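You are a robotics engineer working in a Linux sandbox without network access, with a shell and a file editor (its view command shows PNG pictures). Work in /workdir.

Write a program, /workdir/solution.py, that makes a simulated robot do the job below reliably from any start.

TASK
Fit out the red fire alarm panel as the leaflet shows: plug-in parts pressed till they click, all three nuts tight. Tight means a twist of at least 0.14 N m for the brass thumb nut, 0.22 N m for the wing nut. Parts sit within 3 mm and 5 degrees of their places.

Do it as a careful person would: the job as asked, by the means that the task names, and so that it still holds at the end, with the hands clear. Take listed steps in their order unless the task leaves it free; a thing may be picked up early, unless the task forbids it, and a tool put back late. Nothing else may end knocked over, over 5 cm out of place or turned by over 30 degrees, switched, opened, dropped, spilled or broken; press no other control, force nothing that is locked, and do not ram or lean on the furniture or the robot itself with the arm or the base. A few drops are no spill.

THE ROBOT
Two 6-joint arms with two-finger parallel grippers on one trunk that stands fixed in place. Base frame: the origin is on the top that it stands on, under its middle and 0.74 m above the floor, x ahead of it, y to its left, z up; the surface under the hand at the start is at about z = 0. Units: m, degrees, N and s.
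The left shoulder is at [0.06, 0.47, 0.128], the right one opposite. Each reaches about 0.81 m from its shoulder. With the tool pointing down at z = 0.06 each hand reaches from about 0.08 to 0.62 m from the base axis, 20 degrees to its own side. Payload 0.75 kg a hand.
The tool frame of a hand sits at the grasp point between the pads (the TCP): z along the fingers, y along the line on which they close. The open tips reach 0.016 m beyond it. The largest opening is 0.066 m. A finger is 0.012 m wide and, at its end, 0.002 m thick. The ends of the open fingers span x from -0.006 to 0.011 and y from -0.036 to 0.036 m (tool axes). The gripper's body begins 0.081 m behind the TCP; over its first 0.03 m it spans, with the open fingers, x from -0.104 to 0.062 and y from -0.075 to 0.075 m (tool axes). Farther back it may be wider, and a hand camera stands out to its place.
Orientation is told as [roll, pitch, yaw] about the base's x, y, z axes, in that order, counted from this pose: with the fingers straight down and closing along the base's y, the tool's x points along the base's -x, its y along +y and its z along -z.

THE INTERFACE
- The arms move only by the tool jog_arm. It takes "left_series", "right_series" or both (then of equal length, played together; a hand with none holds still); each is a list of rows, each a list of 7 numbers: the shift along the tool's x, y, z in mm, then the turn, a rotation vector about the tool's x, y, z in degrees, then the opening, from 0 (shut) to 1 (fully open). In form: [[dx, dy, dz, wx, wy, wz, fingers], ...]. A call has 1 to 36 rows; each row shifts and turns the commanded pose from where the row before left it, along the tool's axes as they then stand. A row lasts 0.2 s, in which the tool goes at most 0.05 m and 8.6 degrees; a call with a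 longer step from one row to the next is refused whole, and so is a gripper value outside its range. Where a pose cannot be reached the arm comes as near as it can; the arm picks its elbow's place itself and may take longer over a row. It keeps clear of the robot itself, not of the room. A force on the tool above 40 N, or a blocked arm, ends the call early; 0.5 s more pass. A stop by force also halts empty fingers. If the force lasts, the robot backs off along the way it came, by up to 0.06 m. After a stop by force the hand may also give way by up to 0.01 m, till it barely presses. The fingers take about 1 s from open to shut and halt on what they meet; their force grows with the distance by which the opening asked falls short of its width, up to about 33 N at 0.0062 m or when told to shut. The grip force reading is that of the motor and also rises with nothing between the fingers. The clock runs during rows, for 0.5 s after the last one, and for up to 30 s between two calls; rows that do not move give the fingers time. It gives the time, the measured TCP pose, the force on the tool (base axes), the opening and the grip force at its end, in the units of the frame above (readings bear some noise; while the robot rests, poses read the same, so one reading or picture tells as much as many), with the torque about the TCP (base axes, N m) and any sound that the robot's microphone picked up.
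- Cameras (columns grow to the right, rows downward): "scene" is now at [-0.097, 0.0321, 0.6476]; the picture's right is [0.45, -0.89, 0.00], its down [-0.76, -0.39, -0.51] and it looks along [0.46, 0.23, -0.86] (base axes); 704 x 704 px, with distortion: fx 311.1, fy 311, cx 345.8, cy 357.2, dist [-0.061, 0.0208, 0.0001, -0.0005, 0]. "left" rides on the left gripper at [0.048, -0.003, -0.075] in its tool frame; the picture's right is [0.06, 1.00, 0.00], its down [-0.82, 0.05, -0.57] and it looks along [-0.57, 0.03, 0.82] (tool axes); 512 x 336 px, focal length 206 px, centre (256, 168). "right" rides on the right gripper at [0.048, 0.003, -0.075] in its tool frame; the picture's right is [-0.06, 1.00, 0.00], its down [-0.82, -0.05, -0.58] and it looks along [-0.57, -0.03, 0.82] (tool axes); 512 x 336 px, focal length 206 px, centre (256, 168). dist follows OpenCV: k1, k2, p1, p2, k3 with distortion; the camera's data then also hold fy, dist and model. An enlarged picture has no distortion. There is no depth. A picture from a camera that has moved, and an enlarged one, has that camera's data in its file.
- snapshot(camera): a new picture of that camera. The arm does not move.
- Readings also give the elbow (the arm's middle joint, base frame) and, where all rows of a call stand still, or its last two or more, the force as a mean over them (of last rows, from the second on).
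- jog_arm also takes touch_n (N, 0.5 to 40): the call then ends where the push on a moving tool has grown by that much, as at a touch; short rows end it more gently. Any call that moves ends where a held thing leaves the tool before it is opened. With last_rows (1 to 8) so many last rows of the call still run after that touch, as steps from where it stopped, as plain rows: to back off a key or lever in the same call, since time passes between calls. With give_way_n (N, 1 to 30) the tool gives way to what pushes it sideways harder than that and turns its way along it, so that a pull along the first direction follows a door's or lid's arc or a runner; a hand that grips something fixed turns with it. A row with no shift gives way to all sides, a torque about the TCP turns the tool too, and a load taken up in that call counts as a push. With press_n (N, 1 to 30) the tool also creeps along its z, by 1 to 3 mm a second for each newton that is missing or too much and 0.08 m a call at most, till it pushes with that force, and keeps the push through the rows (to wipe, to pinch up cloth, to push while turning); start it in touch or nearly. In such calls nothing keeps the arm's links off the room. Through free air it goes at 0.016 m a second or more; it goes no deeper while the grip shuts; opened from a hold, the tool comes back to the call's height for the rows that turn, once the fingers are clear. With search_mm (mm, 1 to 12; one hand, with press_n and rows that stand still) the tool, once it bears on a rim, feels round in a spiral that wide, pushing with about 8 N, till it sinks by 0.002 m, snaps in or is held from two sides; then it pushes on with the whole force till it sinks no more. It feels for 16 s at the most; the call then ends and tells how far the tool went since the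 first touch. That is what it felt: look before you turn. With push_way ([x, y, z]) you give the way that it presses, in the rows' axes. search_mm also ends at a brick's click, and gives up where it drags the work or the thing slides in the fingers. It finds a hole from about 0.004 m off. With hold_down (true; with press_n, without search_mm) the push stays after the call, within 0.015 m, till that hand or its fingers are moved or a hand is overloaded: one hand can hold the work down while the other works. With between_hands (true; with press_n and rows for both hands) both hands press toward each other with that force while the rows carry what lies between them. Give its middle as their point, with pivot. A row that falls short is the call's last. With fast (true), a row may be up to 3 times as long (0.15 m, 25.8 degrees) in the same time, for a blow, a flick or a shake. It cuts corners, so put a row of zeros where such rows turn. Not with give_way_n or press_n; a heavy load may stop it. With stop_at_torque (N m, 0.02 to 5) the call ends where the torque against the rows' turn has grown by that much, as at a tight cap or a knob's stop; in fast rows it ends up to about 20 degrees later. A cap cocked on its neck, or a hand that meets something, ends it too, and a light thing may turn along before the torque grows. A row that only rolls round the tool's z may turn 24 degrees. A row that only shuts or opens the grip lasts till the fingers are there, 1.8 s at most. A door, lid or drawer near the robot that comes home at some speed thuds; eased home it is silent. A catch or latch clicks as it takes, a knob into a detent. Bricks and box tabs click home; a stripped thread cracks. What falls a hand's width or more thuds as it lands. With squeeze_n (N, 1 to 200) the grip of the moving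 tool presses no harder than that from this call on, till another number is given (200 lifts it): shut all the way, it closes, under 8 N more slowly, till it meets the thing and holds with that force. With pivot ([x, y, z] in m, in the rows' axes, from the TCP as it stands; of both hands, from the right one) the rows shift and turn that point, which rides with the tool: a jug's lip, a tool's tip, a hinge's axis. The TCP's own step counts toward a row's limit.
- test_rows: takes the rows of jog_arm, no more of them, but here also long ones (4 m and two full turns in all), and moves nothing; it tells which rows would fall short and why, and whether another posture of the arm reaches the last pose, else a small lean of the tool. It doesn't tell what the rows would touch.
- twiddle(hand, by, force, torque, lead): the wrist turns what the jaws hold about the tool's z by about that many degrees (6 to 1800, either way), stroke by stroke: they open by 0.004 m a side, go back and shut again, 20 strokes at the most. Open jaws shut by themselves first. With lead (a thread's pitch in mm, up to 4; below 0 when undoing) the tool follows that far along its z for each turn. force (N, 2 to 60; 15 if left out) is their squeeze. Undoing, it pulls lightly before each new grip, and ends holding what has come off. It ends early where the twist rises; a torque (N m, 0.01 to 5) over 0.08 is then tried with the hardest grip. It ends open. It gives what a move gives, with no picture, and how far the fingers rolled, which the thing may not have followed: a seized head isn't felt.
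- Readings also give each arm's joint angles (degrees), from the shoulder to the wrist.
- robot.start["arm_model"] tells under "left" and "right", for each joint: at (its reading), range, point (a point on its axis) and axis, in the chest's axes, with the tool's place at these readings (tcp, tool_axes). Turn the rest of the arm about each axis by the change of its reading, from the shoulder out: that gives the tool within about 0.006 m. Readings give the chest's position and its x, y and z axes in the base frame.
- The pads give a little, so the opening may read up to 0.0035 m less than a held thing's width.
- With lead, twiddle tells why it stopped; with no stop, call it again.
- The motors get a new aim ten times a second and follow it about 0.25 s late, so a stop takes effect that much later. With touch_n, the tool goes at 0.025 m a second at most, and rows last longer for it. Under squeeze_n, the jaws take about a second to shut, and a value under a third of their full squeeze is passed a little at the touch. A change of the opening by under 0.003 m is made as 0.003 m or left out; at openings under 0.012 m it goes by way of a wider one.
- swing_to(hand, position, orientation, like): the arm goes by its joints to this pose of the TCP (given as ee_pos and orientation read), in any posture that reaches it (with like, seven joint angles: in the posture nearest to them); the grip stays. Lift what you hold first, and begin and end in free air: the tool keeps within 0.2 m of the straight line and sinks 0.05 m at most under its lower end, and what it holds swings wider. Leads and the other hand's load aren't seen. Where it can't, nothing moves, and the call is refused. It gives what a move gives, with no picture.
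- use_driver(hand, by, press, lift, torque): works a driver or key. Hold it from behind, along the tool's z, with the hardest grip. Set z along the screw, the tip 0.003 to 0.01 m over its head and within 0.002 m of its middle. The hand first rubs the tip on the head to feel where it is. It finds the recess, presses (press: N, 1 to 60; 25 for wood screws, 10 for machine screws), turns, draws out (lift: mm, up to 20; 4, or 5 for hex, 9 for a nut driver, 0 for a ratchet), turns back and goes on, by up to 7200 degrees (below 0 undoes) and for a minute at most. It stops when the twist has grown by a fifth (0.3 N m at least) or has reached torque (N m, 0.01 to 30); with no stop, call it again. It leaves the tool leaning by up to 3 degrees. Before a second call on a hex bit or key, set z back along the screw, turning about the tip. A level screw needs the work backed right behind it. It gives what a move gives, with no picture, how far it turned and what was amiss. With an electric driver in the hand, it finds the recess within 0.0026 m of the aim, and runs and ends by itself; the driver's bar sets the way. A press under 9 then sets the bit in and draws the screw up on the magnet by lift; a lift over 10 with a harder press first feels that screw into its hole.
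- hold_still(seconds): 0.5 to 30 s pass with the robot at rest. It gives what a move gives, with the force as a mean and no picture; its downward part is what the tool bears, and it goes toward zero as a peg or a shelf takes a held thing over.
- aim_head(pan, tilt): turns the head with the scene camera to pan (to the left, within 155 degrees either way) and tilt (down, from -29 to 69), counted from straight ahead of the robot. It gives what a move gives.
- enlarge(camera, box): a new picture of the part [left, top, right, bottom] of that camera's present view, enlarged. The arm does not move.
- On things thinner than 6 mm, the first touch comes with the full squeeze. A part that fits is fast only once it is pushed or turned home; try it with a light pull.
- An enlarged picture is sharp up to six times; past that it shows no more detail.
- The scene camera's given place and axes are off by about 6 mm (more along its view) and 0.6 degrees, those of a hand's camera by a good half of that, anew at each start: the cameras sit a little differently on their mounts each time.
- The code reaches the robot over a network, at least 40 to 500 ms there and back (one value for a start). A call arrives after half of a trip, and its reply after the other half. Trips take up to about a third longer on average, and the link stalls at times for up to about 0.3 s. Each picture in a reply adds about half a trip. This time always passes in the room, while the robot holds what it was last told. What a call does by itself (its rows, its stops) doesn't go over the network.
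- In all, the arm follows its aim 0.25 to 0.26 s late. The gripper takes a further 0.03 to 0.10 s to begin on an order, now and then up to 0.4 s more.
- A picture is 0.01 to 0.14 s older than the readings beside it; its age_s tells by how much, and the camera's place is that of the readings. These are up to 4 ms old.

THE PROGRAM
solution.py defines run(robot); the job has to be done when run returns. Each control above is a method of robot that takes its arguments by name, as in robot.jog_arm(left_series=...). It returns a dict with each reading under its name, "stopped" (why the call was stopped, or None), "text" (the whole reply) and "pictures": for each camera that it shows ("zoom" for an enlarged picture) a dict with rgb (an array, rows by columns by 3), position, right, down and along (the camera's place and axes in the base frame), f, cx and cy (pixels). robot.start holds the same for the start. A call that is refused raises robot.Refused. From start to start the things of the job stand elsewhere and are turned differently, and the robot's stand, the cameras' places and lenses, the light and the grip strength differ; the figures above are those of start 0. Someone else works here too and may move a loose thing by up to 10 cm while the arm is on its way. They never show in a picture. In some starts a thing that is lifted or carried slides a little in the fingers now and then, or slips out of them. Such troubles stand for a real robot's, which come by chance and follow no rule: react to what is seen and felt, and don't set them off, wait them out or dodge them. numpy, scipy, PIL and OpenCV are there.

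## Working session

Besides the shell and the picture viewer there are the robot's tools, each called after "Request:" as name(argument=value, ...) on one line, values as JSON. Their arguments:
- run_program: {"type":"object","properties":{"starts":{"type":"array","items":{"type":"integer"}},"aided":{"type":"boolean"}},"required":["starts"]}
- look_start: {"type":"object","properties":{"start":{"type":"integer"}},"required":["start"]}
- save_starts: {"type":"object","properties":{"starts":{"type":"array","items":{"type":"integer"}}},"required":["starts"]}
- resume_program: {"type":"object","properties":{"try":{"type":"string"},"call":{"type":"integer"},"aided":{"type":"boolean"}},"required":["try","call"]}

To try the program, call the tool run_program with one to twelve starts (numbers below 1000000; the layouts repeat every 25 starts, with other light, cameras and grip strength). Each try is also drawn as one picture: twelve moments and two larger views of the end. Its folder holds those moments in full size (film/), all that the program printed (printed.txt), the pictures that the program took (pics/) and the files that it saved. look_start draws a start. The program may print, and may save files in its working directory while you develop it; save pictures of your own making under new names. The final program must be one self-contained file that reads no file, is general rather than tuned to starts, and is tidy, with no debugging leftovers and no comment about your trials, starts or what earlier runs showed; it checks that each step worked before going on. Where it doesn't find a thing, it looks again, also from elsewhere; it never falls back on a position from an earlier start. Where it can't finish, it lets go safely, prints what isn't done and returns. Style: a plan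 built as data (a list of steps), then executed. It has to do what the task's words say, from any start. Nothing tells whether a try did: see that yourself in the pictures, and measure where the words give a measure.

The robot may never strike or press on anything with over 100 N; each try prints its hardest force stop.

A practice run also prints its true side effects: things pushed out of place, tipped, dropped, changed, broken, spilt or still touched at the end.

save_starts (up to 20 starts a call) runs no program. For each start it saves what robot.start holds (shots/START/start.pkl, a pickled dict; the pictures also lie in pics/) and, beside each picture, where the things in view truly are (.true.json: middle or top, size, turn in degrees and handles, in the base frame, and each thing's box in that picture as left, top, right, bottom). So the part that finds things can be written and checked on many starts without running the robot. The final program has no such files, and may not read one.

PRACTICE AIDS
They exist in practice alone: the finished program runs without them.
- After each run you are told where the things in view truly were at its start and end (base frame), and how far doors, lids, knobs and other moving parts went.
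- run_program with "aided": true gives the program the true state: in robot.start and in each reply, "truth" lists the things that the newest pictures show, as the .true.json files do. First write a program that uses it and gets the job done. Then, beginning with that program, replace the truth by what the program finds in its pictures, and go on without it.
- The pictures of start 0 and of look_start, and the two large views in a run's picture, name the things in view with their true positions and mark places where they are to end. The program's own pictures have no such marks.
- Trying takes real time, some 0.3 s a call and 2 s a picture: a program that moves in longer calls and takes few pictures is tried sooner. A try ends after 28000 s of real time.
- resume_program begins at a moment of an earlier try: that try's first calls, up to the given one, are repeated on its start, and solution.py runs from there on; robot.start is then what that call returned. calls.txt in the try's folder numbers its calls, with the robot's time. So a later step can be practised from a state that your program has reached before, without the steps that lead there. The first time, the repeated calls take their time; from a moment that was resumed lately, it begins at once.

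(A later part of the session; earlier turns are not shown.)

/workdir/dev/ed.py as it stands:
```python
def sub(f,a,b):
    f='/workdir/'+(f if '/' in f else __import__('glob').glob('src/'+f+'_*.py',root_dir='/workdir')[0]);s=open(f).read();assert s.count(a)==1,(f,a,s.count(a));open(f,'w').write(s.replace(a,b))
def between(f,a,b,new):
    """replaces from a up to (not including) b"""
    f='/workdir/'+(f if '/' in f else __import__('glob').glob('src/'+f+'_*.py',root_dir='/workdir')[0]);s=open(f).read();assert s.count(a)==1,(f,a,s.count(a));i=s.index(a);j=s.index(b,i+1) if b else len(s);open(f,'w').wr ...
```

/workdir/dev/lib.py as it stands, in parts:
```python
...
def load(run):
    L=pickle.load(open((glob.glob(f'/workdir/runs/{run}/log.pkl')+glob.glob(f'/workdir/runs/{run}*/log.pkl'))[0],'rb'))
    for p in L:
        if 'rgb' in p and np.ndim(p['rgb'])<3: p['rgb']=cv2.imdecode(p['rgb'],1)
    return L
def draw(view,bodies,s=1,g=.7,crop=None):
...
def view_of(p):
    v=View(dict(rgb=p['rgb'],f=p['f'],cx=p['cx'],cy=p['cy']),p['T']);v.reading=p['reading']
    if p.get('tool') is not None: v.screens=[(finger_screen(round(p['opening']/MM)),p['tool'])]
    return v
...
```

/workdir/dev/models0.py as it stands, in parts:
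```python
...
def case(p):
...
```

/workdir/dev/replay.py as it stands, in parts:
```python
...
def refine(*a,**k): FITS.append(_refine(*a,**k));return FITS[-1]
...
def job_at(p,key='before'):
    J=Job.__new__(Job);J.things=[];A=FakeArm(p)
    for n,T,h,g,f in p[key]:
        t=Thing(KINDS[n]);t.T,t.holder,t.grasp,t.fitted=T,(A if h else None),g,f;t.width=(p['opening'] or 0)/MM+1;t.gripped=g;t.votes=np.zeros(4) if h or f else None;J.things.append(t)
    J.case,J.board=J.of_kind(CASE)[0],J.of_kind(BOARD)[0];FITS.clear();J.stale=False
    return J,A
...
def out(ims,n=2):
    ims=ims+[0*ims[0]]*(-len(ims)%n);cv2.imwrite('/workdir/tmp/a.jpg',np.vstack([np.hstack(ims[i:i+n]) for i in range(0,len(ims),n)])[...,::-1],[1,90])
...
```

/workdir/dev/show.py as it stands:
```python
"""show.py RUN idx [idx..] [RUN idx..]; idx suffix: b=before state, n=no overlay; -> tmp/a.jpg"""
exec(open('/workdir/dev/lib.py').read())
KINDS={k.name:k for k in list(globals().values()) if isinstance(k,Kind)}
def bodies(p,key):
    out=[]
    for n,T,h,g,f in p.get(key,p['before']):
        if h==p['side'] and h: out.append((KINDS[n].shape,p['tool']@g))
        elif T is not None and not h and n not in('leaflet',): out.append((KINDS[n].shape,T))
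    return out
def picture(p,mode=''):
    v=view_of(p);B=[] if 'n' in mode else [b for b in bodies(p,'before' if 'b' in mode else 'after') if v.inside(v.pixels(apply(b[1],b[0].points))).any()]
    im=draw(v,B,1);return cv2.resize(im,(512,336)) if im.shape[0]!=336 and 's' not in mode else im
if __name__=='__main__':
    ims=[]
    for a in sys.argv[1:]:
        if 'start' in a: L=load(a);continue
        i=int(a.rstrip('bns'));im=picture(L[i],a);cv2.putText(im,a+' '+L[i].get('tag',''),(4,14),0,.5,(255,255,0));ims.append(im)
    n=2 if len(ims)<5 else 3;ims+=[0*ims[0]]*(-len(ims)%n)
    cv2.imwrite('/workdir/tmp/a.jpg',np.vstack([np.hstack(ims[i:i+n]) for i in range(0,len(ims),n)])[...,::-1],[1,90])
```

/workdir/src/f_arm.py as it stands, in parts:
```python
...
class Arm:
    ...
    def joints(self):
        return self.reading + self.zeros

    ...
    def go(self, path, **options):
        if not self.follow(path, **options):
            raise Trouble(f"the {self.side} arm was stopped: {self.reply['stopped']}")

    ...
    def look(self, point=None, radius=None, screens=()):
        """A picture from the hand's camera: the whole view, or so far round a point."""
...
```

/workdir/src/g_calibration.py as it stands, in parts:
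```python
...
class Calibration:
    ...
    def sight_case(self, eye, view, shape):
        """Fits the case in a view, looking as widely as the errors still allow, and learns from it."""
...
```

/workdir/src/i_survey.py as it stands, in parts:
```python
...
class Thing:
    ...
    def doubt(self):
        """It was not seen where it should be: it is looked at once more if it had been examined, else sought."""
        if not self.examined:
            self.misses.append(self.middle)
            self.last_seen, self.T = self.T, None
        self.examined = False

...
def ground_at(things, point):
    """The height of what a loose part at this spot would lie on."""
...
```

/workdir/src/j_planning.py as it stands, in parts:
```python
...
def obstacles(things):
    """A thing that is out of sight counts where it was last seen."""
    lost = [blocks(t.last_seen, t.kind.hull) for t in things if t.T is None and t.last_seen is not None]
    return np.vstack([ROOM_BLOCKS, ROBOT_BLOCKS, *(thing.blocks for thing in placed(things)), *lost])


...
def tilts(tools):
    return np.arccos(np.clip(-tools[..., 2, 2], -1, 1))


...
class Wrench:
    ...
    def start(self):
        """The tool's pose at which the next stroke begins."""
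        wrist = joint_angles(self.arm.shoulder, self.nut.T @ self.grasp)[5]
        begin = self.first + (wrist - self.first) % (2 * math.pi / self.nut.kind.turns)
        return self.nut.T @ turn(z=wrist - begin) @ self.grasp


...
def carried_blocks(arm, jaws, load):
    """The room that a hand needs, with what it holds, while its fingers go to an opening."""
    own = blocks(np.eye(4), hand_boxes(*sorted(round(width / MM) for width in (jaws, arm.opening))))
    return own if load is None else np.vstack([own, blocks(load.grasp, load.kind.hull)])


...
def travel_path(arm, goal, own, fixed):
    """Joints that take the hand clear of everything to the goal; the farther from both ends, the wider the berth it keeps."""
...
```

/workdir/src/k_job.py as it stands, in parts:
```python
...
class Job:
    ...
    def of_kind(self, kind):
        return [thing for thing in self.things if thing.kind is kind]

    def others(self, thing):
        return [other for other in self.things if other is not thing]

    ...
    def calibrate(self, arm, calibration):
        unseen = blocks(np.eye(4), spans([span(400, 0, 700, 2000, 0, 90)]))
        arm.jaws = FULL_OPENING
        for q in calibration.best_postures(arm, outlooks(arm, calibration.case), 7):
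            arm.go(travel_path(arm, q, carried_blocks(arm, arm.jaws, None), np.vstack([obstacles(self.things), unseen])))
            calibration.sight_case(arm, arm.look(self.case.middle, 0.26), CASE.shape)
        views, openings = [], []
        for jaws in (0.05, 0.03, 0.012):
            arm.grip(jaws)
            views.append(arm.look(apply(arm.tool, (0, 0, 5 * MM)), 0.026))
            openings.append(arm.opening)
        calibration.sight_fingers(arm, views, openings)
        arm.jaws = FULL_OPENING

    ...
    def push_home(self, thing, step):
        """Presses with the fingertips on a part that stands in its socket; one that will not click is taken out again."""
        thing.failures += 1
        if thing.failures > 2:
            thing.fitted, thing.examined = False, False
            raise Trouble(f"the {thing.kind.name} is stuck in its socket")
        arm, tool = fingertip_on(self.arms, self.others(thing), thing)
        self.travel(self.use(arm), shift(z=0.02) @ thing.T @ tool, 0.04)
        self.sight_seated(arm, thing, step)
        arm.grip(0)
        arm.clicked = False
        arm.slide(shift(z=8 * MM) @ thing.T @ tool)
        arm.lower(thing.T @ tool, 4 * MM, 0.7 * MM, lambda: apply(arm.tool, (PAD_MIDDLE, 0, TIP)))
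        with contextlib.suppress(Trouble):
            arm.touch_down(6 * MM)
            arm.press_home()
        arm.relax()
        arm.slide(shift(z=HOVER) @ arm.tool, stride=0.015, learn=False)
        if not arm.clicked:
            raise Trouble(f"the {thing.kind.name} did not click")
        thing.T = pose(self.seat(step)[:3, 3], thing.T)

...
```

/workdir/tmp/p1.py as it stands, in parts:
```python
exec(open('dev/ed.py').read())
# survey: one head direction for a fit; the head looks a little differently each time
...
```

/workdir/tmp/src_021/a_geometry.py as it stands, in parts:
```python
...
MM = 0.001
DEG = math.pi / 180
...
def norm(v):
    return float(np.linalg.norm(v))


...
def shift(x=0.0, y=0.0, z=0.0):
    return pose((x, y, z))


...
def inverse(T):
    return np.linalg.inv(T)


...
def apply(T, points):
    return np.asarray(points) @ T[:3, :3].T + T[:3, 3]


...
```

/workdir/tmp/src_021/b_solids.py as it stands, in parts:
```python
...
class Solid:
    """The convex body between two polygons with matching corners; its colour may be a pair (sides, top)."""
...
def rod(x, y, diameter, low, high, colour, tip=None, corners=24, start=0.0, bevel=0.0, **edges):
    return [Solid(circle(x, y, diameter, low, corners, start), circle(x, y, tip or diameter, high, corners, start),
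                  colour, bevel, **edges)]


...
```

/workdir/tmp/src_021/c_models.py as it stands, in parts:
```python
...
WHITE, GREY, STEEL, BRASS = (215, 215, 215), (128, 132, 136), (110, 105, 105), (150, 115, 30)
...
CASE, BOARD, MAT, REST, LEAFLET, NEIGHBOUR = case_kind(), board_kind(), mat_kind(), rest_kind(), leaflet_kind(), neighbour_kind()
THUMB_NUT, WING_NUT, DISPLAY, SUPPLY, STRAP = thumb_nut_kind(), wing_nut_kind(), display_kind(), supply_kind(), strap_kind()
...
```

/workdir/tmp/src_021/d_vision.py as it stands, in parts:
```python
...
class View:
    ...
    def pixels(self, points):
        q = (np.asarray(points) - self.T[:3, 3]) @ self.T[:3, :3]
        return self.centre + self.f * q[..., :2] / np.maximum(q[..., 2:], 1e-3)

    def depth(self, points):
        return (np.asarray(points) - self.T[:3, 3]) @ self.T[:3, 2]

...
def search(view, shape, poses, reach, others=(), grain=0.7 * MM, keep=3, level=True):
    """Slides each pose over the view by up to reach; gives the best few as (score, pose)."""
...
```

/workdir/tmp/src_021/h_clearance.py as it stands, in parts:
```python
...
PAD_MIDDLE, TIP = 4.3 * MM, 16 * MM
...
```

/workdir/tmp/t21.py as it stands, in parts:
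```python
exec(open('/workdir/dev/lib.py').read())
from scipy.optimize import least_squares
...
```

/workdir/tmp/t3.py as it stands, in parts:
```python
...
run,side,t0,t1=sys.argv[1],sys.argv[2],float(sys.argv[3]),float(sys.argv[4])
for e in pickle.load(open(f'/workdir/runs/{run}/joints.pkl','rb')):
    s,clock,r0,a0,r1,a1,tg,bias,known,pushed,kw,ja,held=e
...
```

```bash
cd /workdir && python3 - <<'E'
exec(open('dev/ed.py').read())
sub('k','''            arm.go(travel_path(arm, q, carried_blocks(arm, arm.jaws, None), np.vstack([obstacles(self.things), unseen])))
            calibration.sight_case(arm, arm.look(self.case.middle, 0.26), CASE.shape)
''','''            with contextlib.suppress(Trouble):
                arm.go(travel_path(arm, q, carried_blocks(arm, arm.jaws, None), np.vstack([obstacles(self.things), unseen])))
                calibration.sight_case(arm, arm.look(self.case.middle, 0.26), CASE.shape)
''')
E
grep -n -A22 "^def wing\|^WING_NUT\|ON_WINGS =" src/c_models.py | head -60
sed -n '/^STEP 19/,$p' runs/021_start14/trace.txt | grep -v "swing\| n=" | cut -c1-200 | head -70
```

```text
171:def wing_nut_kind():
172-    solids = rod(0, 0, 15, 0, 8.1, STEEL, corners=20) + rod(0, 0, 6.7, -0.02, 8.12, (40, 40, 40), corners=12, sides=False)
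173-    wing = ((5, 1), (9.7, 1), (17.85, 8.9), (17.1, 16.3), (15.4, 18.2), (8.9, 17.1), (5, 8.3))
174-    solids += [Solid(*([(side * x, y, z) for x, z in wing] for y in (-1.6, 1.6)), STEEL, 0.5) for side in (-1, 1)]
175-    hull = [span(0, 0, 15, 15, 0, 8), span(-12.8, 0, 9.6, 3, 3, 18), span(12.8, 0, 9.6, 3, 3, 18)]
176-    rests = (ON_FRONT, *(turn(y=a * DEG) @ ON_FRONT for a in (-17, 17)), ON_WINGS, UPRIGHT)
177-    return Kind("wing nut", solids, (-0.15, -0.03, -0.01, 0.5), hull, 2, rests, spacing=1.0,
178-                grips=((0, 35.5, ((0, 0, 12),)), (1, 15, ((0, 0, 5),))))
179-
180-
181-def display_kind():
182-    solids = box(0, 0, 48.2, 64, 8, 22, WHITE, 0.6) + box(0, 0, 43.3, 59.2, 21, 22.1, (45, 45, 47), **TOP_RIM)
183-    solids += box(0, 19.1, 37.1, 14.6, 21, 22.2, (130, 180, 125), **TOP_RIM) + box(0, -32, 40, 0.4, 12, 20, GREEN)
184-    for y, colour in ((2.4, (200, 55, 50)), (-8.9, YELLOW), (-20.2, (50, 170, 85))):
185-        solids += rod(-14.1, y, 7.4, 21, 22.2, colour, corners=10, **TOP_RIM)
186-    solids += box(0, 0, 22, 34, 0, 8, BLACK, **UNLINED)
187-    return Kind("display", solids, (-0.2, 0, 0.02, 0.7), [span(0, 0, 48, 64, 8, 22), span(0, 0, 22, 34, 0, 8)], spacing=2.0,
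188-                rests=(UPRIGHT, ON_HEAD, ON_FRONT, ON_FRONT.T, ON_SIDE, ON_SIDE.T),
189-                grips=((0, 48, ((0, 0, 14), (0, -18, 14), (0, 18, 14))), (2, 14, [(x, y, 15) for x in (-17, 17) for y in (-24, 24)])))
190-
191-
192-def supply_kind():
193-    solids = box(0, 0, 37.8, 79.8, 0, 46.2, (130, 132, 132), 0.5)
STEP 19 wing nut 0.02210s
 route wing nut r station  cost 4.9 w=35.5 cpu 156
 * examine
  sight #278 [0.24, 0.31, 0.28, 0.57, 0.3, 0.29, 0.24, 0.57, 0.26] [-1.2 -1.5  0.8 27.6  0.5  4.5] at [304.6 -67.5  14.3] low 6.5
 route wing nut r station  cost 8.8 w=35.5 cpu 158
 * pick
  sight #279 [0.66, 0.66, 0.66] [ 0.6 -0.1 -0.6 -1.6  0.7  0.1] at [305.2 -67.6  13.7] low 6.1
  sight #280 [0.57, 0.57, 0.57] [-0.1 -0.1 -0.1 -0.7  0.  -0.3] at [305.1 -67.7  13.5] low 5.9
   grip 0 -> 23.5 31.4 moved [ 0.5  2.6  4.1  0.4 -0.1 -0.2] 
   grip 42 -> 42.0 0.1 moved [-0.1  0.3  0.   0.1  0.  -0.2] 
TROUBLE the fingers missed the wing nut #280 [0.57, 0.57, 0.57]
 * recover
 route wing nut r station  cost 9.6 w=35.5 cpu 159
 * examine
  sight #282 [0.6, 0.6, 0.6] [ 2.7 -1.6  1.2  2.2  3.  -1.3] at [307.8 -69.3  14.8] low 7.3
 route wing nut r station  cost 9.6 w=35.5 cpu 160
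 * pick
  sight #283 [0.6, 0.62, 0.61] [-0.7 -0.4 -0.8  0.3 -0.4 -0. ] at [307.1 -69.7  14. ] low 6.5
  sight #284 [0.48, 0.48, 0.48] [-0.4  0.1 -0.9 -0.8  0.4  0.6] at [306.8 -69.6  13.1] low 5.6
   grip 0 -> 0.0 26.3 moved [ 1.8  0.6  1.3  0.3 -0.2 -0.2] 
   grip 42 -> 42.5 0.0 moved [-0.2 -0.3 -0.5 -0.1  0.1  0. ] 
TROUBLE the fingers missed the wing nut #284 [0.48, 0.48, 0.48]
 * recover
 route wing nut r station  cost 11.6 w=35.5 cpu 162
 * examine
TROUBLE the wing nut is not where it was #286 [0.32, 0.25, 0.24, 0.21]
 * recover
 * survey
 survey #296 missing []
 route wing nut r seat  cost 0.6 w=35.5 cpu 166
 * examine
  sight #298 [0.59, 0.59, 0.59, 0.53] [-1.5 -0.1  1.6 -0.9 -0.4 -0.4] at [269.6 -75.8  16.5] low 7.4
 route wing nut r seat  cost 0.4 w=35.5 cpu 166
 * pick
  sight #299 [0.58, 0.57, 0.58, 0.5] [ 0.  -0.2  1.6  0.8 -0.1  0.2] at [269.7 -76.   18.1] low 8.8
  sight #300 [0.57, 0.57, 0.57, 0.48] [-0.1  0.1  0.3  0.2  0.1  0.1] at [269.6 -75.9  18.4] low 9.1
   grip 0 -> 34.1 32.7 moved [-0.1  0.1 -0.4  0.  -0.   0.2] 
  held #301 [0.63] [ 0.  -0.3  1.3  1.7  1.2  0.1] o=34.1
 route wing nut r seat  cost 0.3 w=35.5 cpu 167
 * insert
  held #302 [0.49, 0.39, 0.39, 0.38, 0.39, 0.39] [-0.  -0.2  0.   0.7 -0.3 -0. ] o=34.1
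  panel #302 [(0.53, 305), (0.51, 278)] [-0.2 -0.3  0.7  0.1  0.2 -0. ]
  held #303 [0.5, 0.4, 0.38, 0.39, 0.4, 0.21] [ 0.2  0.  -0.1 -0.1  0.6  0.2] o=34.1
  panel #303 [(0.44, 509), (0.42, 488)] [-0.2  0.1  0.   0.1  0.1 -0. ]
   !! stopped in row 1 (right hand): the held thing left the tool; the commanded pose is now the measured one [] [223.2  34.9 111.8] [ 71.   36.4  57.8   2.1  84.4 -21.7]
TROUBLE the right arm was stopped: stopped in row 1 (right hand): the held thing left the tool; the commanded pose is now the measured one #303 []
 * recover
   grip 0 -> 0.0 25.9 moved [-0.  -0.  -0.   0.  -0.1 -0. ] 
 * note_fall
   grip 42 -> 43.0 0.1 moved [-0.1 -0.1  0.3 -0.   0.   0. ] 
 * seek
 route wing nut r station  cost 5.1 w=15.0 cpu 175
 * examine
TROUBLE the wing nut is not where it was #308 [0.35, 0.31, 0.31, 0.25]
 * recover
 * survey
 survey #318 missing []
 route wing nut l seat  cost inf w=35.5 cpu 184
 * examine
TROUBLE the wing nut is not where it was #320 [0.3, 0.3, 0.3, 0.28]
 * recover
 * survey
 survey #330 missing []
 route wing nut l seat  cost inf w=35.5 cpu 195
 * examine
  sight #332 [0.36, 0.44, 0.35, 0.19, 0.16, 0.22, 0.25, 0.2, 0.22, 0.33, 0.29, 0.26, 0.42, 0.35, 0.27] [-4.2 10.6  3.4 -0.3 -0.1 -0.8] at [526.1 177.1   7.7] low -1.1
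TROUBLE no way to handle the wing nut #332 [0.26, 0.42, 0.35, 0.27]
 * recover
 * survey
 survey #342 missing []
```

```bash
cd /workdir && python3 dev/show.py 021_start14 278n 279 280n 284n 300 302n 304n 305n 308n; sed -n '/^STEP 19/,$p' runs/021_start14/trace.txt | sed -n 12,24p | cut -c1-200
```

```text
   2228s swing moved [-0.3 -0.4 -0.2] bias was [-0.1 -0.1  0.1  0.2  0.  -0.2] 
  sight #279 [0.66, 0.66, 0.66] [ 0.6 -0.1 -0.6 -1.6  0.7  0.1] at [305.2 -67.6  13.7] low 6.1
   2230s r n=3 d=[  0.6   5.2 -20.6] err=[ 0.6 -0.  -0.2  0.1 -0.3 -0.2] F=[ -9.9 -12.6  -0.3]   
  sight #280 [0.57, 0.57, 0.57] [-0.1 -0.1 -0.1 -0.7  0.  -0.3] at [305.1 -67.7  13.5] low 5.9
   2232s r n=1 d=[-1.8  0.6 -7.2] err=[-1.  -1.  -0.2 -0.   0.2  0.1] F=[-10.3 -11.7   1.1]   
   2233s r n=1 d=[-0.   1.5 -7.3] err=[-0.9 -0.8 -0.3 -0.2  0.4  0.1] F=[ -8.9 -13.1   1.4]   
   2234s r n=1 d=[ 0.8  1.3 -4.9] err=[-0.1 -0.4 -0.3 -0.1  0.2  0. ] F=[-6.4 -9.1  2.5]   
   grip 0 -> 23.5 31.4 moved [ 0.5  2.6  4.1  0.4 -0.1 -0.2] 
   grip 42 -> 42.0 0.1 moved [-0.1  0.3  0.   0.1  0.  -0.2] 
TROUBLE the fingers missed the wing nut #280 [0.57, 0.57, 0.57]
 * recover
   2239s r n=1 d=[-0.3 -0.3  0.1] err=[-0.3 -0.3  0.1 -0.1  0.1  0. ] F=[-2.1 -0.9 -1.4]   
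   2241s r n=5 d=[-0.  -0.2 29.5] err=[-0.  -0.2 -0.5  0.   0.   0.1] F=[ 0.9  0.5 -7.6]   
```

View /workdir/tmp/a.jpg

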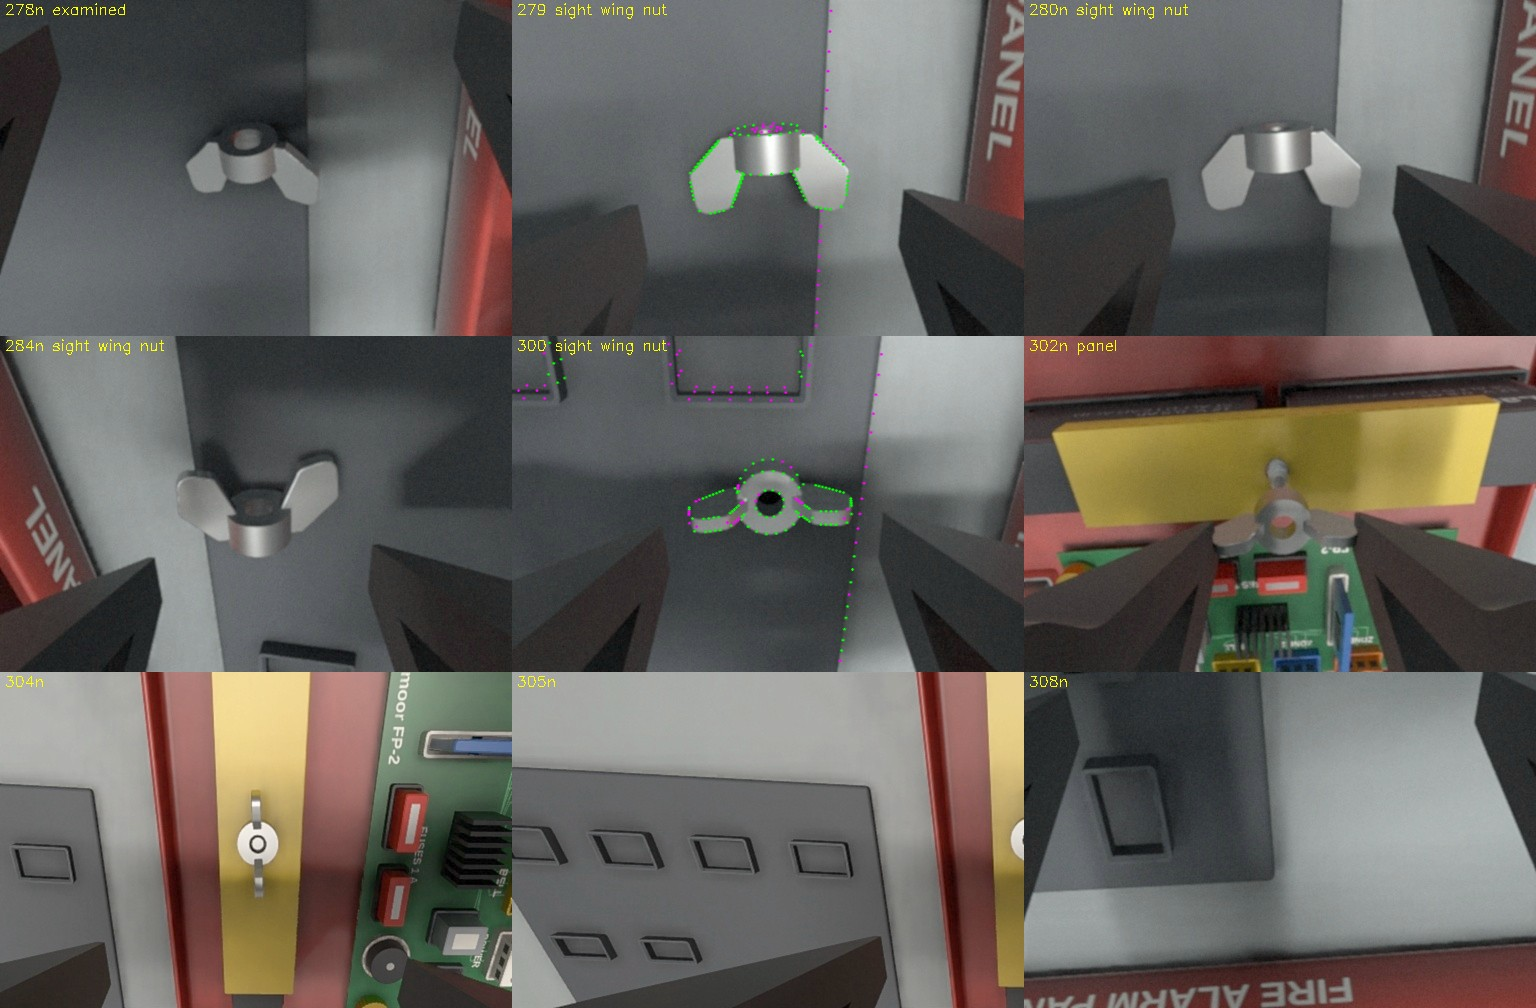

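```bash
cd /workdir && cat > tmp/t29.py <<'E'
exec(open('/workdir/dev/lib.py').read())
import re
for d in sorted(glob.glob('runs/02[013-9]_*'))+sorted(glob.glob('runs/03*')):
    if len(sys.argv)>1 and d.split('/')[1][:3] not in sys.argv[1:]: continue
    try: tx=open(d+'/trace.txt').read()
    except: continue
    if 'STEP 19' not in tx: continue
    L=pickle.load(open(d+'/log.pkl','rb'));JL=pickle.load(open(d+'/joints.pkl','rb'))
    for blk in tx[tx.index('STEP 19'):].split(' * pick')[1:]:
        blk=re.split(r'\n \* | route ',blk)[0]
        s=re.findall(r'sight #(\d+)',blk);g=re.search(r'grip 0 -> ([\d.]+) \S+ moved \[(.*?)\]',blk)
        if len(s)<2: continue
        p=L[int(s[1])];T=[T for n,T,*_ in p['after'] if n=='wing nut'][0]
        pre=blk[blk.index('sight #'+s[1]):g.start() if g else None]
        mv=sum(np.array(x.split(),float) for x in re.findall(r' n=\d+ d=\[(.*?)\]',pre))
        if not np.ndim(mv): continue
        tool=shift(*mv*MM)@p['tool'];low=apply(T,WING_NUT.corners)[:,2].min()
        c=apply(inverse(tool)@T,np.array([(17.85,0,8.9),(-17.85,0,8.9),(17.1,0,16.3),(-17.1,0,16.3)])*MM)/MM
        tips=apply(tool,[(x*MM,y*.021,TIP) for x in(-1,10) for y in(-1,1)])[:,2].min()
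        ok=g and 32<float(g[1])<36 and 'TROUBLE' not in blk
        print(d[5:8],d[14:].ljust(2),'OK  ' if ok else 'MISS',f'pitch {np.degrees(np.arcsin(T[2,2])):4.0f} roll {np.degrees(np.arcsin(T[2,0])):4.0f} tilt {tilts(tool)/DEG:3.0f} yslope {np.degrees(np.arcsin(tool[2,1])):3.0f} tips {(tips-low)/MM:4.1f} low {low/MM:4.1f}',
          'x',c[:,0].round(0),'depth',(16-c[:,2]).round(1),'touch' if 'push' in pre else '', g[1] if g else '',np.array(g[2].split()[:3],float) if g else '')
E
python3 tmp/t29.py
```

```text
020 0  MISS pitch    1 roll    1 tilt  49 yslope   8 tips  9.2 low  1.3 x [ 8. 21.  4. 16.] depth [-11.6   7.4 -15.    3.2]   
020 0  MISS pitch   -1 roll    0 tilt  42 yslope  -8 tips  0.9 low  3.7 x [-4. 10.  1. 14.] depth [-9.7  7.5 -6.  10.5]  10.6 [1.1 0.  0.5]
020 0  MISS pitch    1 roll  -16 tilt  12 yslope -11 tips  0.4 low  1.4 x [ 4.  4. -3. -3.] depth [1.  4.6 2.  5.5] touch 34.3 [0.1 0.3 0.3]
020 0  OK   pitch  -30 roll    0 tilt  40 yslope  -0 tips  0.4 low  0.3 x [ 4.  4. -3. -3.] depth [3.2 2.8 4.5 4.1] touch 34.7 [ 0.1 -0.   0.2]
020 0  OK   pitch   90 roll   -0 tilt  15 yslope   0 tips  7.2 low  0.0 x [4. 4. 6. 5.] depth [0.5 0.6 7.7 7.7]  34.7 [-0.1  0.2 -0.5]
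020 11 OK   pitch    0 roll    0 tilt   1 yslope  -1 tips  3.3 low  0.2 x [2. 2. 9. 9.] depth [3.8 4.2 3.8 4.2]  34.6 [-0.  -0.3 -0.4]
020 11 OK   pitch    0 roll   18 tilt  14 yslope  12 tips  2.8 low  1.2 x [ 4.  3. -3. -4.] depth [ 1.6 -2.1  2.5 -1. ]  34.6 [-0.6  0.4 -1.8]
020 11 OK   pitch   90 roll   -0 tilt  15 yslope  -0 tips  7.1 low  0.1 x [3. 3. 5. 5.] depth [0.7 0.7 7.8 7.9]  34.6 [-0.3 -0.1 -0.5]
020 5  OK   pitch    1 roll    0 tilt   1 yslope  -1 tips  4.8 low  1.6 x [ 6.  7. -2. -1.] depth [2.8 1.9 2.9 2. ]  34.7 [-0.3 -0.2 -0.3]
020 5  OK   pitch  -30 roll   -1 tilt  40 yslope  -1 tips -0.2 low  1.2 x [ 5.  5. -3. -2.] depth [3.3 3.3 4.5 4.5] touch 34.7 [-0.1  0.2 -0. ]
020 5  OK   pitch   90 roll   -0 tilt  15 yslope   0 tips  7.2 low  0.1 x [4. 4. 6. 6.] depth [0.4 0.5 7.5 7.7]  34.7 [-0.2 -0.2 -0.5]
020 6  MISS pitch   -1 roll   21 tilt  49 yslope  20 tips -5.2 low  6.4 x [7. 7. 2. 1.] depth [0.7 0.3 5.8 5.5] touch 0.0 [1.1 0.1 1.9]
020 6  OK   pitch    1 roll   14 tilt  19 yslope  13 tips -0.9 low  1.4 x [8. 8. 1. 1.] depth [2.1 1.6 4.  3.4] touch 34.7 [ 0.  -0.1  0.1]
020 6  OK   pitch   90 roll    0 tilt   0 yslope   0 tips  6.9 low  0.1 x [4. 4. 4. 4.] depth [1.9 2.  9.3 9.4]  34.7 [ 0.3 -0.1 -0.1]
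020 7  OK   pitch   -0 roll   -0 tilt  45 yslope   0 tips -0.6 low  0.1 x [0. 0. 6. 6.] depth [1.9 1.9 7.1 7.1] touch 34.6 [-1.2 -0.8  0.8]
020 8  OK   pitch   -0 roll    0 tilt  45 yslope  -0 tips -0.2 low  0.2 x [2. 1. 7. 7.] depth [2.5 2.4 7.7 7.6] touch 34.7 [0.5 1.4 3. ]
020 8  OK   pitch   90 roll   -0 tilt  15 yslope   0 tips  7.4 low  7.2 x [5. 5. 3. 3.] depth [0.3 0.3 7.4 7.5]  34.7 [-0.2  0.5 -1.7]
020 9  MISS pitch   -0 roll   -0 tilt  31 yslope  -0 tips -1.3 low  6.2 x [0. 0. 7. 7.] depth [4.3 4.5 8.1 8.3] touch 0.0 [-0.   0.1  0.8]
020 9  OK   pitch  -30 roll    2 tilt   2 yslope  -2 tips  1.5 low  9.3 x [1. 1. 7. 8.] depth [3.9 4.3 0.3 0.6]  34.6 [ 0.1  0.1 -0.5]
020 9  OK   pitch  -30 roll   -0 tilt  47 yslope  -0 tips -0.9 low  1.1 x [ 4.  3. 11. 11.] depth [3.1 3.3 5.3 5.5] touch 34.6 [ 0.  -0.   0.1]
020 9  OK   pitch   90 roll   -0 tilt  15 yslope  -0 tips  4.7 low  0.1 x [3. 3. 5. 5.] depth [ 3.2  3.3 10.4 10.4]  34.6 [-0.2 -0.2  0. ]
021 13 OK   pitch    2 roll   -0 tilt   7 yslope   1 tips  1.8 low  3.2 x [ 4.  5. -3. -3.] depth [4.7 5.4 5.8 6.5]  34.5 [-0.   0.2 -0.7]
021 13 OK   pitch   90 roll    0 tilt  30 yslope  -0 tips  6.1 low  0.1 x [2. 2. 6. 6.] depth [1.2 1.2 7.6 7.6]  34.5 [-0.2  0.2 -0.4]
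021 14 MISS pitch    1 roll   16 tilt  14 yslope  11 tips  1.6 low  5.9 x [ 4.  4. -3. -4.] depth [ 2.5 -0.2  3.6  1. ]  23.5 [0.5 2.6 4.1]
021 14 MISS pitch   -2 roll   18 tilt  20 yslope -13 tips  1.8 low  5.6 x [ 6.  7. 13. 15.] depth [ 1.7 -0.9  3.3  0.9]  0.0 [1.8 0.6 1.3]
021 14 OK   pitch   88 roll    1 tilt   1 yslope   1 tips  8.2 low  9.1 x [6. 5. 6. 6.] depth [0.6 0.4 8.  7.8]  34.1 [-0.1  0.1 -0.4]
021 16 OK   pitch   -0 roll   -0 tilt  15 yslope   0 tips  2.8 low -0.1 x [2. 1. 9. 9.] depth [4.1 4.  2.2 2.1]  34.5 [-0.3 -0.1 -0.4]
021 16 OK   pitch  -29 roll    0 tilt   1 yslope   0 tips -1.5 low  1.7 x [ 6.  5. -1. -1.] depth [7.5 7.5 3.8 3.8] touch 34.5 [0.4 0.  0.1]
021 16 OK   pitch  -30 roll   -2 tilt  40 yslope  -1 tips  0.1 low  1.1 x [ 5.  5. -3. -2.] depth [2.7 3.  4.  4.3] touch 34.5 [-0.  -0.2  0.3]
021 16 OK   pitch   90 roll    0 tilt   0 yslope  -0 tips  8.5 low  0.3 x [4. 4. 4. 4.] depth [0.4 0.2 7.8 7.6]  34.5 [-0.   0.1 -0.5]
021 17 OK   pitch   -0 roll   -0 tilt  15 yslope  -0 tips  3.3 low -0.0 x [1. 1. 8. 8.] depth [3.8 3.8 1.8 1.9]  34.8 [-0.4 -0.  -0.3]
021 17 OK   pitch  -29 roll   -0 tilt   1 yslope  -1 tips -1.0 low  1.1 x [ 6.  6. -0. -0.] depth [7.1 6.8 3.4 3.2] touch 34.8 [-0.4 -0.6  0.6]
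021 17 OK   pitch  -30 roll   -1 tilt  40 yslope  -1 tips -0.4 low  0.9 x [ 5.  5. -3. -3.] depth [3.4 3.4 4.7 4.8] touch 34.8 [ 0.1 -0.2  0.1]
021 17 OK   pitch   90 roll    0 tilt   0 yslope  -0 tips  8.3 low  0.1 x [5. 5. 5. 5.] depth [0.6 0.4 8.  7.8]  34.8 [-0.1  0.1 -0.4]
021 18 OK   pitch   -0 roll    0 tilt  45 yslope   0 tips -0.6 low -0.2 x [1. 1. 6. 6.] depth [2.2 2.2 7.4 7.4] touch 34.7 [-0.3 -0.2  0. ]
021 20 MISS pitch   -2 roll   19 tilt  27 yslope -13 tips  1.6 low  8.7 x [ 7.  9. 14. 16.] depth [ 1.7 -1.8  4.4  1.1]  0.0 [ 0.9 -1.2 -0.1]
021 20 MISS pitch    1 roll   -0 tilt  13 yslope  -1 tips  4.0 low  3.7 x [8. 8. 1. 0.] depth [1.5 1.2 3.3 3. ]  0.0 [-0.1 -0.  -0.4]
021 20 MISS pitch    0 roll   18 tilt  28 yslope  13 tips  2.6 low  1.3 x [12. 13.  5.  6.] depth [ 2.6  0.  -0.5 -3. ]  10.1 [-0.3  1.6  0.7]
021 20 OK   pitch   -0 roll   13 tilt  25 yslope  -9 tips  2.3 low  1.2 x [-2. -3.  5.  4.] depth [ 3.6  1.2  0.5 -1.7]  34.3 [-0.1  0.3 -0.8]
021 20 OK   pitch  -29 roll    0 tilt  15 yslope  -0 tips  0.1 low  2.3 x [5. 5. 0. 0.] depth [ 5.   4.7 -0.2 -0.5] touch 34.7 [0.2 0.  0.2]
021 20 OK   pitch  -30 roll   -1 tilt   1 yslope   0 tips  2.5 low  3.1 x [7. 7. 1. 1.] depth [ 3.5  3.8 -0.3 -0. ]  34.7 [-0.   0.3 -0.7]
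021 20 OK   pitch  -28 roll   -0 tilt  44 yslope  -1 tips  0.5 low  0.6 x [ 6.  6. -1. -2.] depth [1.3 0.9 3.3 3. ] touch 34.7 [-0.1 -0.   0.1]
021 21 OK   pitch    0 roll   -0 tilt  31 yslope  -0 tips -0.7 low  0.3 x [ 5.  5. -1. -1.] depth [6.7 6.7 3.  2.9] touch 34.8 [ 0.1 -0.   0.1]
021 21 OK   pitch  -29 roll   -0 tilt   1 yslope  -0 tips -1.8 low  1.8 x [8. 8. 2. 2.] depth [7.8 7.7 4.1 4. ] touch 34.8 [ 0.  -0.   0.1]
021 21 OK   pitch  -30 roll   -0 tilt  40 yslope  -0 tips  0.5 low -0.6 x [ 5.  5. 13. 12.] depth [3.1 3.2 4.4 4.5] touch 34.7 [0.  0.2 0.1]
021 21 OK   pitch   90 roll    0 tilt  15 yslope  -0 tips  6.7 low  0.0 x [5. 5. 3. 3.] depth [0.7 0.8 7.9 8. ]  34.8 [-0.2  0.1 -0.4]
021 22 OK   pitch   -0 roll   17 tilt  15 yslope  12 tips  0.1 low  1.5 x [ 3.  3. -4. -4.] depth [3.6 0.8 4.7 1.9] touch 34.6 [ 0.2 -0.1  0.1]
021 22 MISS pitch   90 roll    0 tilt  45 yslope   0 tips  6.3 low  9.3 x [2. 2. 7. 7.] depth [0.6 0.4 5.8 5.6]  0.0 [-1.7 -0.7  0.1]
021 22 OK   pitch   89 roll    1 tilt   1 yslope   1 tips  8.3 low  8.7 x [3. 3. 3. 3.] depth [0.6 0.3 7.9 7.7]  34.3 [ 0.2  0.5 -0.5]
021 22 OK   pitch   90 roll    0 tilt   0 yslope  -0 tips  7.3 low  0.2 x [4. 4. 4. 4.] depth [1.6 1.4 9.  8.8]  34.7 [-0.2 -0.4 -0.6]
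021 23 OK   pitch    0 roll   -0 tilt   9 yslope  -0 tips  0.6 low  0.1 x [ 4.  4. -3. -3.] depth [6.1 6.1 7.2 7.3] touch 34.6 [-0.5 -0.  -0. ]
021 23 MISS pitch   90 roll   -0 tilt  15 yslope  -0 tips  6.6 low  7.8 x [5. 5. 3. 3.] depth [1.  0.9 8.2 8. ]  34.6 [-0.2 -0.2 -0.5]
021 23 OK   pitch   90 roll    0 tilt  15 yslope   0 tips  6.7 low  6.7 x [5. 5. 3. 3.] depth [0.6 0.8 7.7 8. ]  34.6 [ 0.4  0.1 -0.2]
```

```bash
cd /workdir && sed -n '/^STEP 19/,$p' runs/021_start20/trace.txt | grep -v "swing\| n=\| route\|recover\| grip 4" | cut -c1-150 | sed -e 's/\[\(0\.[0-9]*, \)\{4,\}/[../' | head -64
```

```text
STEP 19 wing nut 0.02638s
 * examine
  sight #296 [0.57, 0.57, 0.57] [-0.5  0.7  3.9  1.6 -0.9  0.5] at [ 475.4 -148.1   16.4] low 8.9
 * pick
  sight #297 [0.62, 0.62, 0.62] [-0.7 -0.3 -1.  -0.1  0.1  0.1] at [ 474.7 -148.5   15.4] low 7.9
  sight #298 [0.54, 0.54, 0.54] [-0.4 -0.2  0.8 -0.6 -0.2 -0.6] at [ 474.4 -148.6   16.2] low 8.7
   grip 0 -> 0.0 25.1 moved [ 0.9 -1.2 -0.1 -0.   0.  -0.2] 
TROUBLE the fingers missed the wing nut #298 [0.54, 0.54, 0.54]
 * examine
  sight #300 [..0.54] [  8.2  -0.6  -4.5  17.1   8.2 -36.2] at [ 482.5 -149.3   11.7] low 4.1
 * pick
  sight #301 [0.75, 0.75, 0.75, 0.47] [-0.5  1.5 -0.4  1.1  1.5 -0.5] at [ 482.  -147.8   11.3] low 3.4
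  sight #302 [0.75, 0.44] [ 0.1  0.1  0.  -0.5 -1.3  0.1] at [ 482.1 -147.8   11.3] low 3.7
   !! stopped in row 2 (right hand): the held thing left the tool; the commanded pose is now the measured one [] [ 471.1 -148.1   23.4] [  41.9   33.4
   grip 0 -> 0.0 25.9 moved [-0.1 -0.  -0.4 -0.1  0.  -0.1] stopped in row 2 (right hand): the held thing left the tool; the commanded pose is now the
TROUBLE the fingers missed the wing nut #302 [0.75, 0.44]
 * examine
TROUBLE the wing nut is not where it was #304 [0.2, 0.18, 0.18, 0.17]
 * survey
 survey #314 missing []
 * examine
  sight #316 [0.58, 0.57, 0.58] [-0.   1.9  2.5 -0.6  0.4 -0.6] at [ 509.4 -142.5   10.1] low 2.6
 * pick
  sight #317 [0.58, 0.58, 0.58] [ 1.1 -2.4  0.1  1.1  0.3 -0.2] at [ 510.5 -144.8   10.2] low 2.7
  sight #318 [0.51, 0.51, 0.51] [ 0.   0.6 -1.3 -0.2 -0.5  0. ] at [ 510.5 -144.2    8.9] low 1.3
   grip 0 -> 10.1 33.0 moved [-0.3  1.6  0.7  0.3 -0.   0. ] 
TROUBLE the fingers missed the wing nut #318 [0.51, 0.51, 0.51]
 * examine
  sight #320 [..0.56] [  9.1  -3.3   0.9  -0.4   0.1 -19.7] at [ 519.6 -147.5    9.8] low 2.3
 * pick
  sight #321 [0.61, 0.61, 0.61] [ 1.7 -0.7 -0.3 -2.  -2.5  0.4] at [ 521.3 -148.2    9.4] low 2.0
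  sight #322 [0.56, 0.56, 0.56] [-0.2  0.1 -0.8 -0.3 -1.   0.1] at [ 521.1 -148.1    8.6] low 1.2
   grip 0 -> 34.3 32.9 moved [-0.1  0.3 -0.8  0.  -0.1  0.1] 
  held #323 [..0.43] [ 0.7 -0.1 -1.7  0.1 -1.4  1.2] o=34.3
 * set_down
   !! stopped in row 13 (right hand): the held thing left the tool; the commanded pose is now the measured one [] [ 406.5 -116.1   69.5] [40.1 25.7 86
TROUBLE the right arm was stopped: stopped in row 13 (right hand): the held thing left the tool; the commanded pose is now the measured one #323 [0.43
   grip 0 -> 0.0 16.7 moved [0. 0. 0. 0. 0. 0.] 
 * note_fall
 * seek
 * survey
 survey #336 missing []
 * examine
  sight #338 [..0.46] [ 0.6 -0.4  2.4  0.3  0.5 -0.5] at [469.6 -84.3
 * pick
  sight #339 [0.58, 0.58, 0.58] [-0.3 -0.5  0.  -0.2  1.3  0.5] at [469.3 -84.7   8.6] low 2.5
  sight #340 [0.55, 0.55, 0.55] [ 0.2  0.1 -0.2  0.2  0.3  0.2] at [469.4 -84.6   8.4] low 2.3
   grip 0 -> 34.7 32.6 moved [0.2 0.  0.2 0.1 0.1 0. ] 
  held #341 [..0.45] [  2.8   0.4   6.7   0.2 -24.7   2. ] o=34.7
 * set_down
  held #342 [..0.13] [ 4.5  0.2 -1.2  0.4 -5.9  1. ] o=34.7
  let go [ 0.   0.   1.   0.2 -0.  -0.1]
 * examine
  sight #344 [0.66, 0.66, 0.66] [ 0.4  1.8  0.1 -2.2  0.1  1.3] at [120.3 -37.    6.2] low -0.3
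 * pick
  sight #345 [0.64, 0.64, 0.64] [-1.1 -1.2  1.7  1.9  0.1 -1.5] at [119.2 -38.2   7.9] low 1.8
  sight #346 [0.5, 0.5, 0.5] [-0.3  0.   1.3 -0.7  0.5  0.1] at [118.9 -38.1   9.2] low 3.1
   grip 0 -> 34.7 33.0 moved [-0.   0.3 -0.7  0.  -0.3 -0. ] 
  held #347 [..0.37] [ 0.2 -0.1  1.6  0.3 -1.9  0.2] o=34.7
 * set_down
  held #348 [..0.38] [-0.2  0.   0.1 -0.5  0.  -0.4] o=34.7
  let go [ 0.   0.   1.  -0.1 -0.   0.3]
 * examine
  sight #350 [..0.33] [-0.1 -0.5  1.7 -0.2  0.7  0.2] at [140.  158.
```

```bash
cd /workdir && cat > tmp/t30.py <<'E'
exec(open('/workdir/dev/replay.py').read())
def build(p):
    s=rod(0,0,p['d'],0,p['h'],STEEL,corners=20)+rod(0,0,6.7,-0.02,p['h']+.02,(40,40,40),corners=12,sides=False)
    wing=((5,1),(p['x1'],p['z1']),(p['x2'],p['z2']),(p['x3'],p['z3']),(p['x4'],p['z4']),(p['x5'],p['z5']),(5,p['z6']))
    return s+[Solid(*([(side*x,y,z) for x,z in wing] for y in(-p['t'],p['t'])),STEEL,0.5) for side in(-1,1)]
P=dict(d=15,h=8.1,x1=9.7,z1=1,x2=17.85,z2=8.9,x3=17.1,z3=16.3,x4=15.4,z4=18.2,x5=8.9,z5=17.1,z6=8.3,t=1.6)
D=[]
for d in sorted(glob.glob('runs/02[01]_*')):
    try: L=pickle.load(open(d+'/log.pkl','rb'))
    except: continue
    for p in L:
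        if p.get('tag') in('sight wing nut','examined'):
            J,A=job_at(p,'after');t=J.of_kind(WING_NUT)[0]
            if t.T is None: continue
            p['rgb']=cv2.imdecode(p['rgb'],1);v=view_of(p)
            if norm(v.pixels(t.middle)-v.centre)>60 or not .04<v.depth(t.middle)<.3: continue
            g=ground_at(J.others(t),t.middle);f=refine([v],t.shape,t.T,doubt((5*MM,5*MM,4*MM),(.05,.05,.2)),[],(3,1.8,1))
            if f.score>.5: D.append((d[5:],v,f.T,g,f.score,(apply(f.T,WING_NUT.corners)[:,2].min()-g)/MM,v.depth(t.middle)))
import collections
R=collections.defaultdict(list)
for x in D: R[x[0]].append((round(x[5],1),round(x[5]/(x[1].T[2,3]*1000-8)*100,1)))
for k,v in R.items(): print(k,'low',[a for a,b in v],'%',np.median([b for a,b in v]))
pickle.dump([(x[1].rgb,x[1].f,x[1].centre,x[1].T,x[2],x[3]) for x in D],open('tmp/wn.pkl','wb'))
ims=[]
for x in D[::max(1,len(D)//9)][:9]:
    c=x[1].pixels(apply(x[2],WING_NUT.middle));s=x[1].f/x[6]/1000
    im=draw(x[1],[(WING_NUT.shape,x[2])],3,crop=(int(s*3*50),int(s*3*33)));ims.append(cv2.resize(im,(510,336)))
out(ims,3)
E
python3 tmp/t30.py
```

```text
020_start0 low [np.float64(0.3), np.float64(1.1)] % 0.5
020_start11 low [np.float64(2.0)] % 1.6
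020_start5 low [np.float64(1.7), np.float64(1.5), np.float64(1.1), np.float64(1.3)] % 1.1
020_start6 low [np.float64(-1.8), np.float64(0.1), np.float64(-0.3), np.float64(1.2)] % -0.09999999999999999
020_start8 low [np.float64(1.1)] % 0.8
020_start9 low [np.float64(1.3), np.float64(1.5), np.float64(1.5), np.float64(0.9)] % 1.05
021_start13 low [np.float64(2.3), np.float64(1.0)] % 1.35
021_start14 low [np.float64(1.2), np.float64(2.5), np.float64(2.4)] % 1.7
021_start16 low [np.float64(1.7), np.float64(1.4), np.float64(1.5)] % 1.2
021_start17 low [np.float64(1.1), np.float64(1.3), np.float64(0.7), np.float64(1.4)] % 1.0
021_start18 low [np.float64(1.5)] % 0.9
021_start20 low [np.float64(2.6), np.float64(3.1), np.float64(3.6), np.float64(2.8), np.float64(-0.6)] % 2.2
021_start21 low [np.float64(2.0), np.float64(1.5), np.float64(1.4)] % 1.2
021_start22 low [np.float64(0.5), np.float64(3.1), np.float64(2.2), np.float64(2.0), np.float64(2.3)] % 1.5
021_start23 low [np.float64(2.4), np.float64(1.9)] % 1.6
```

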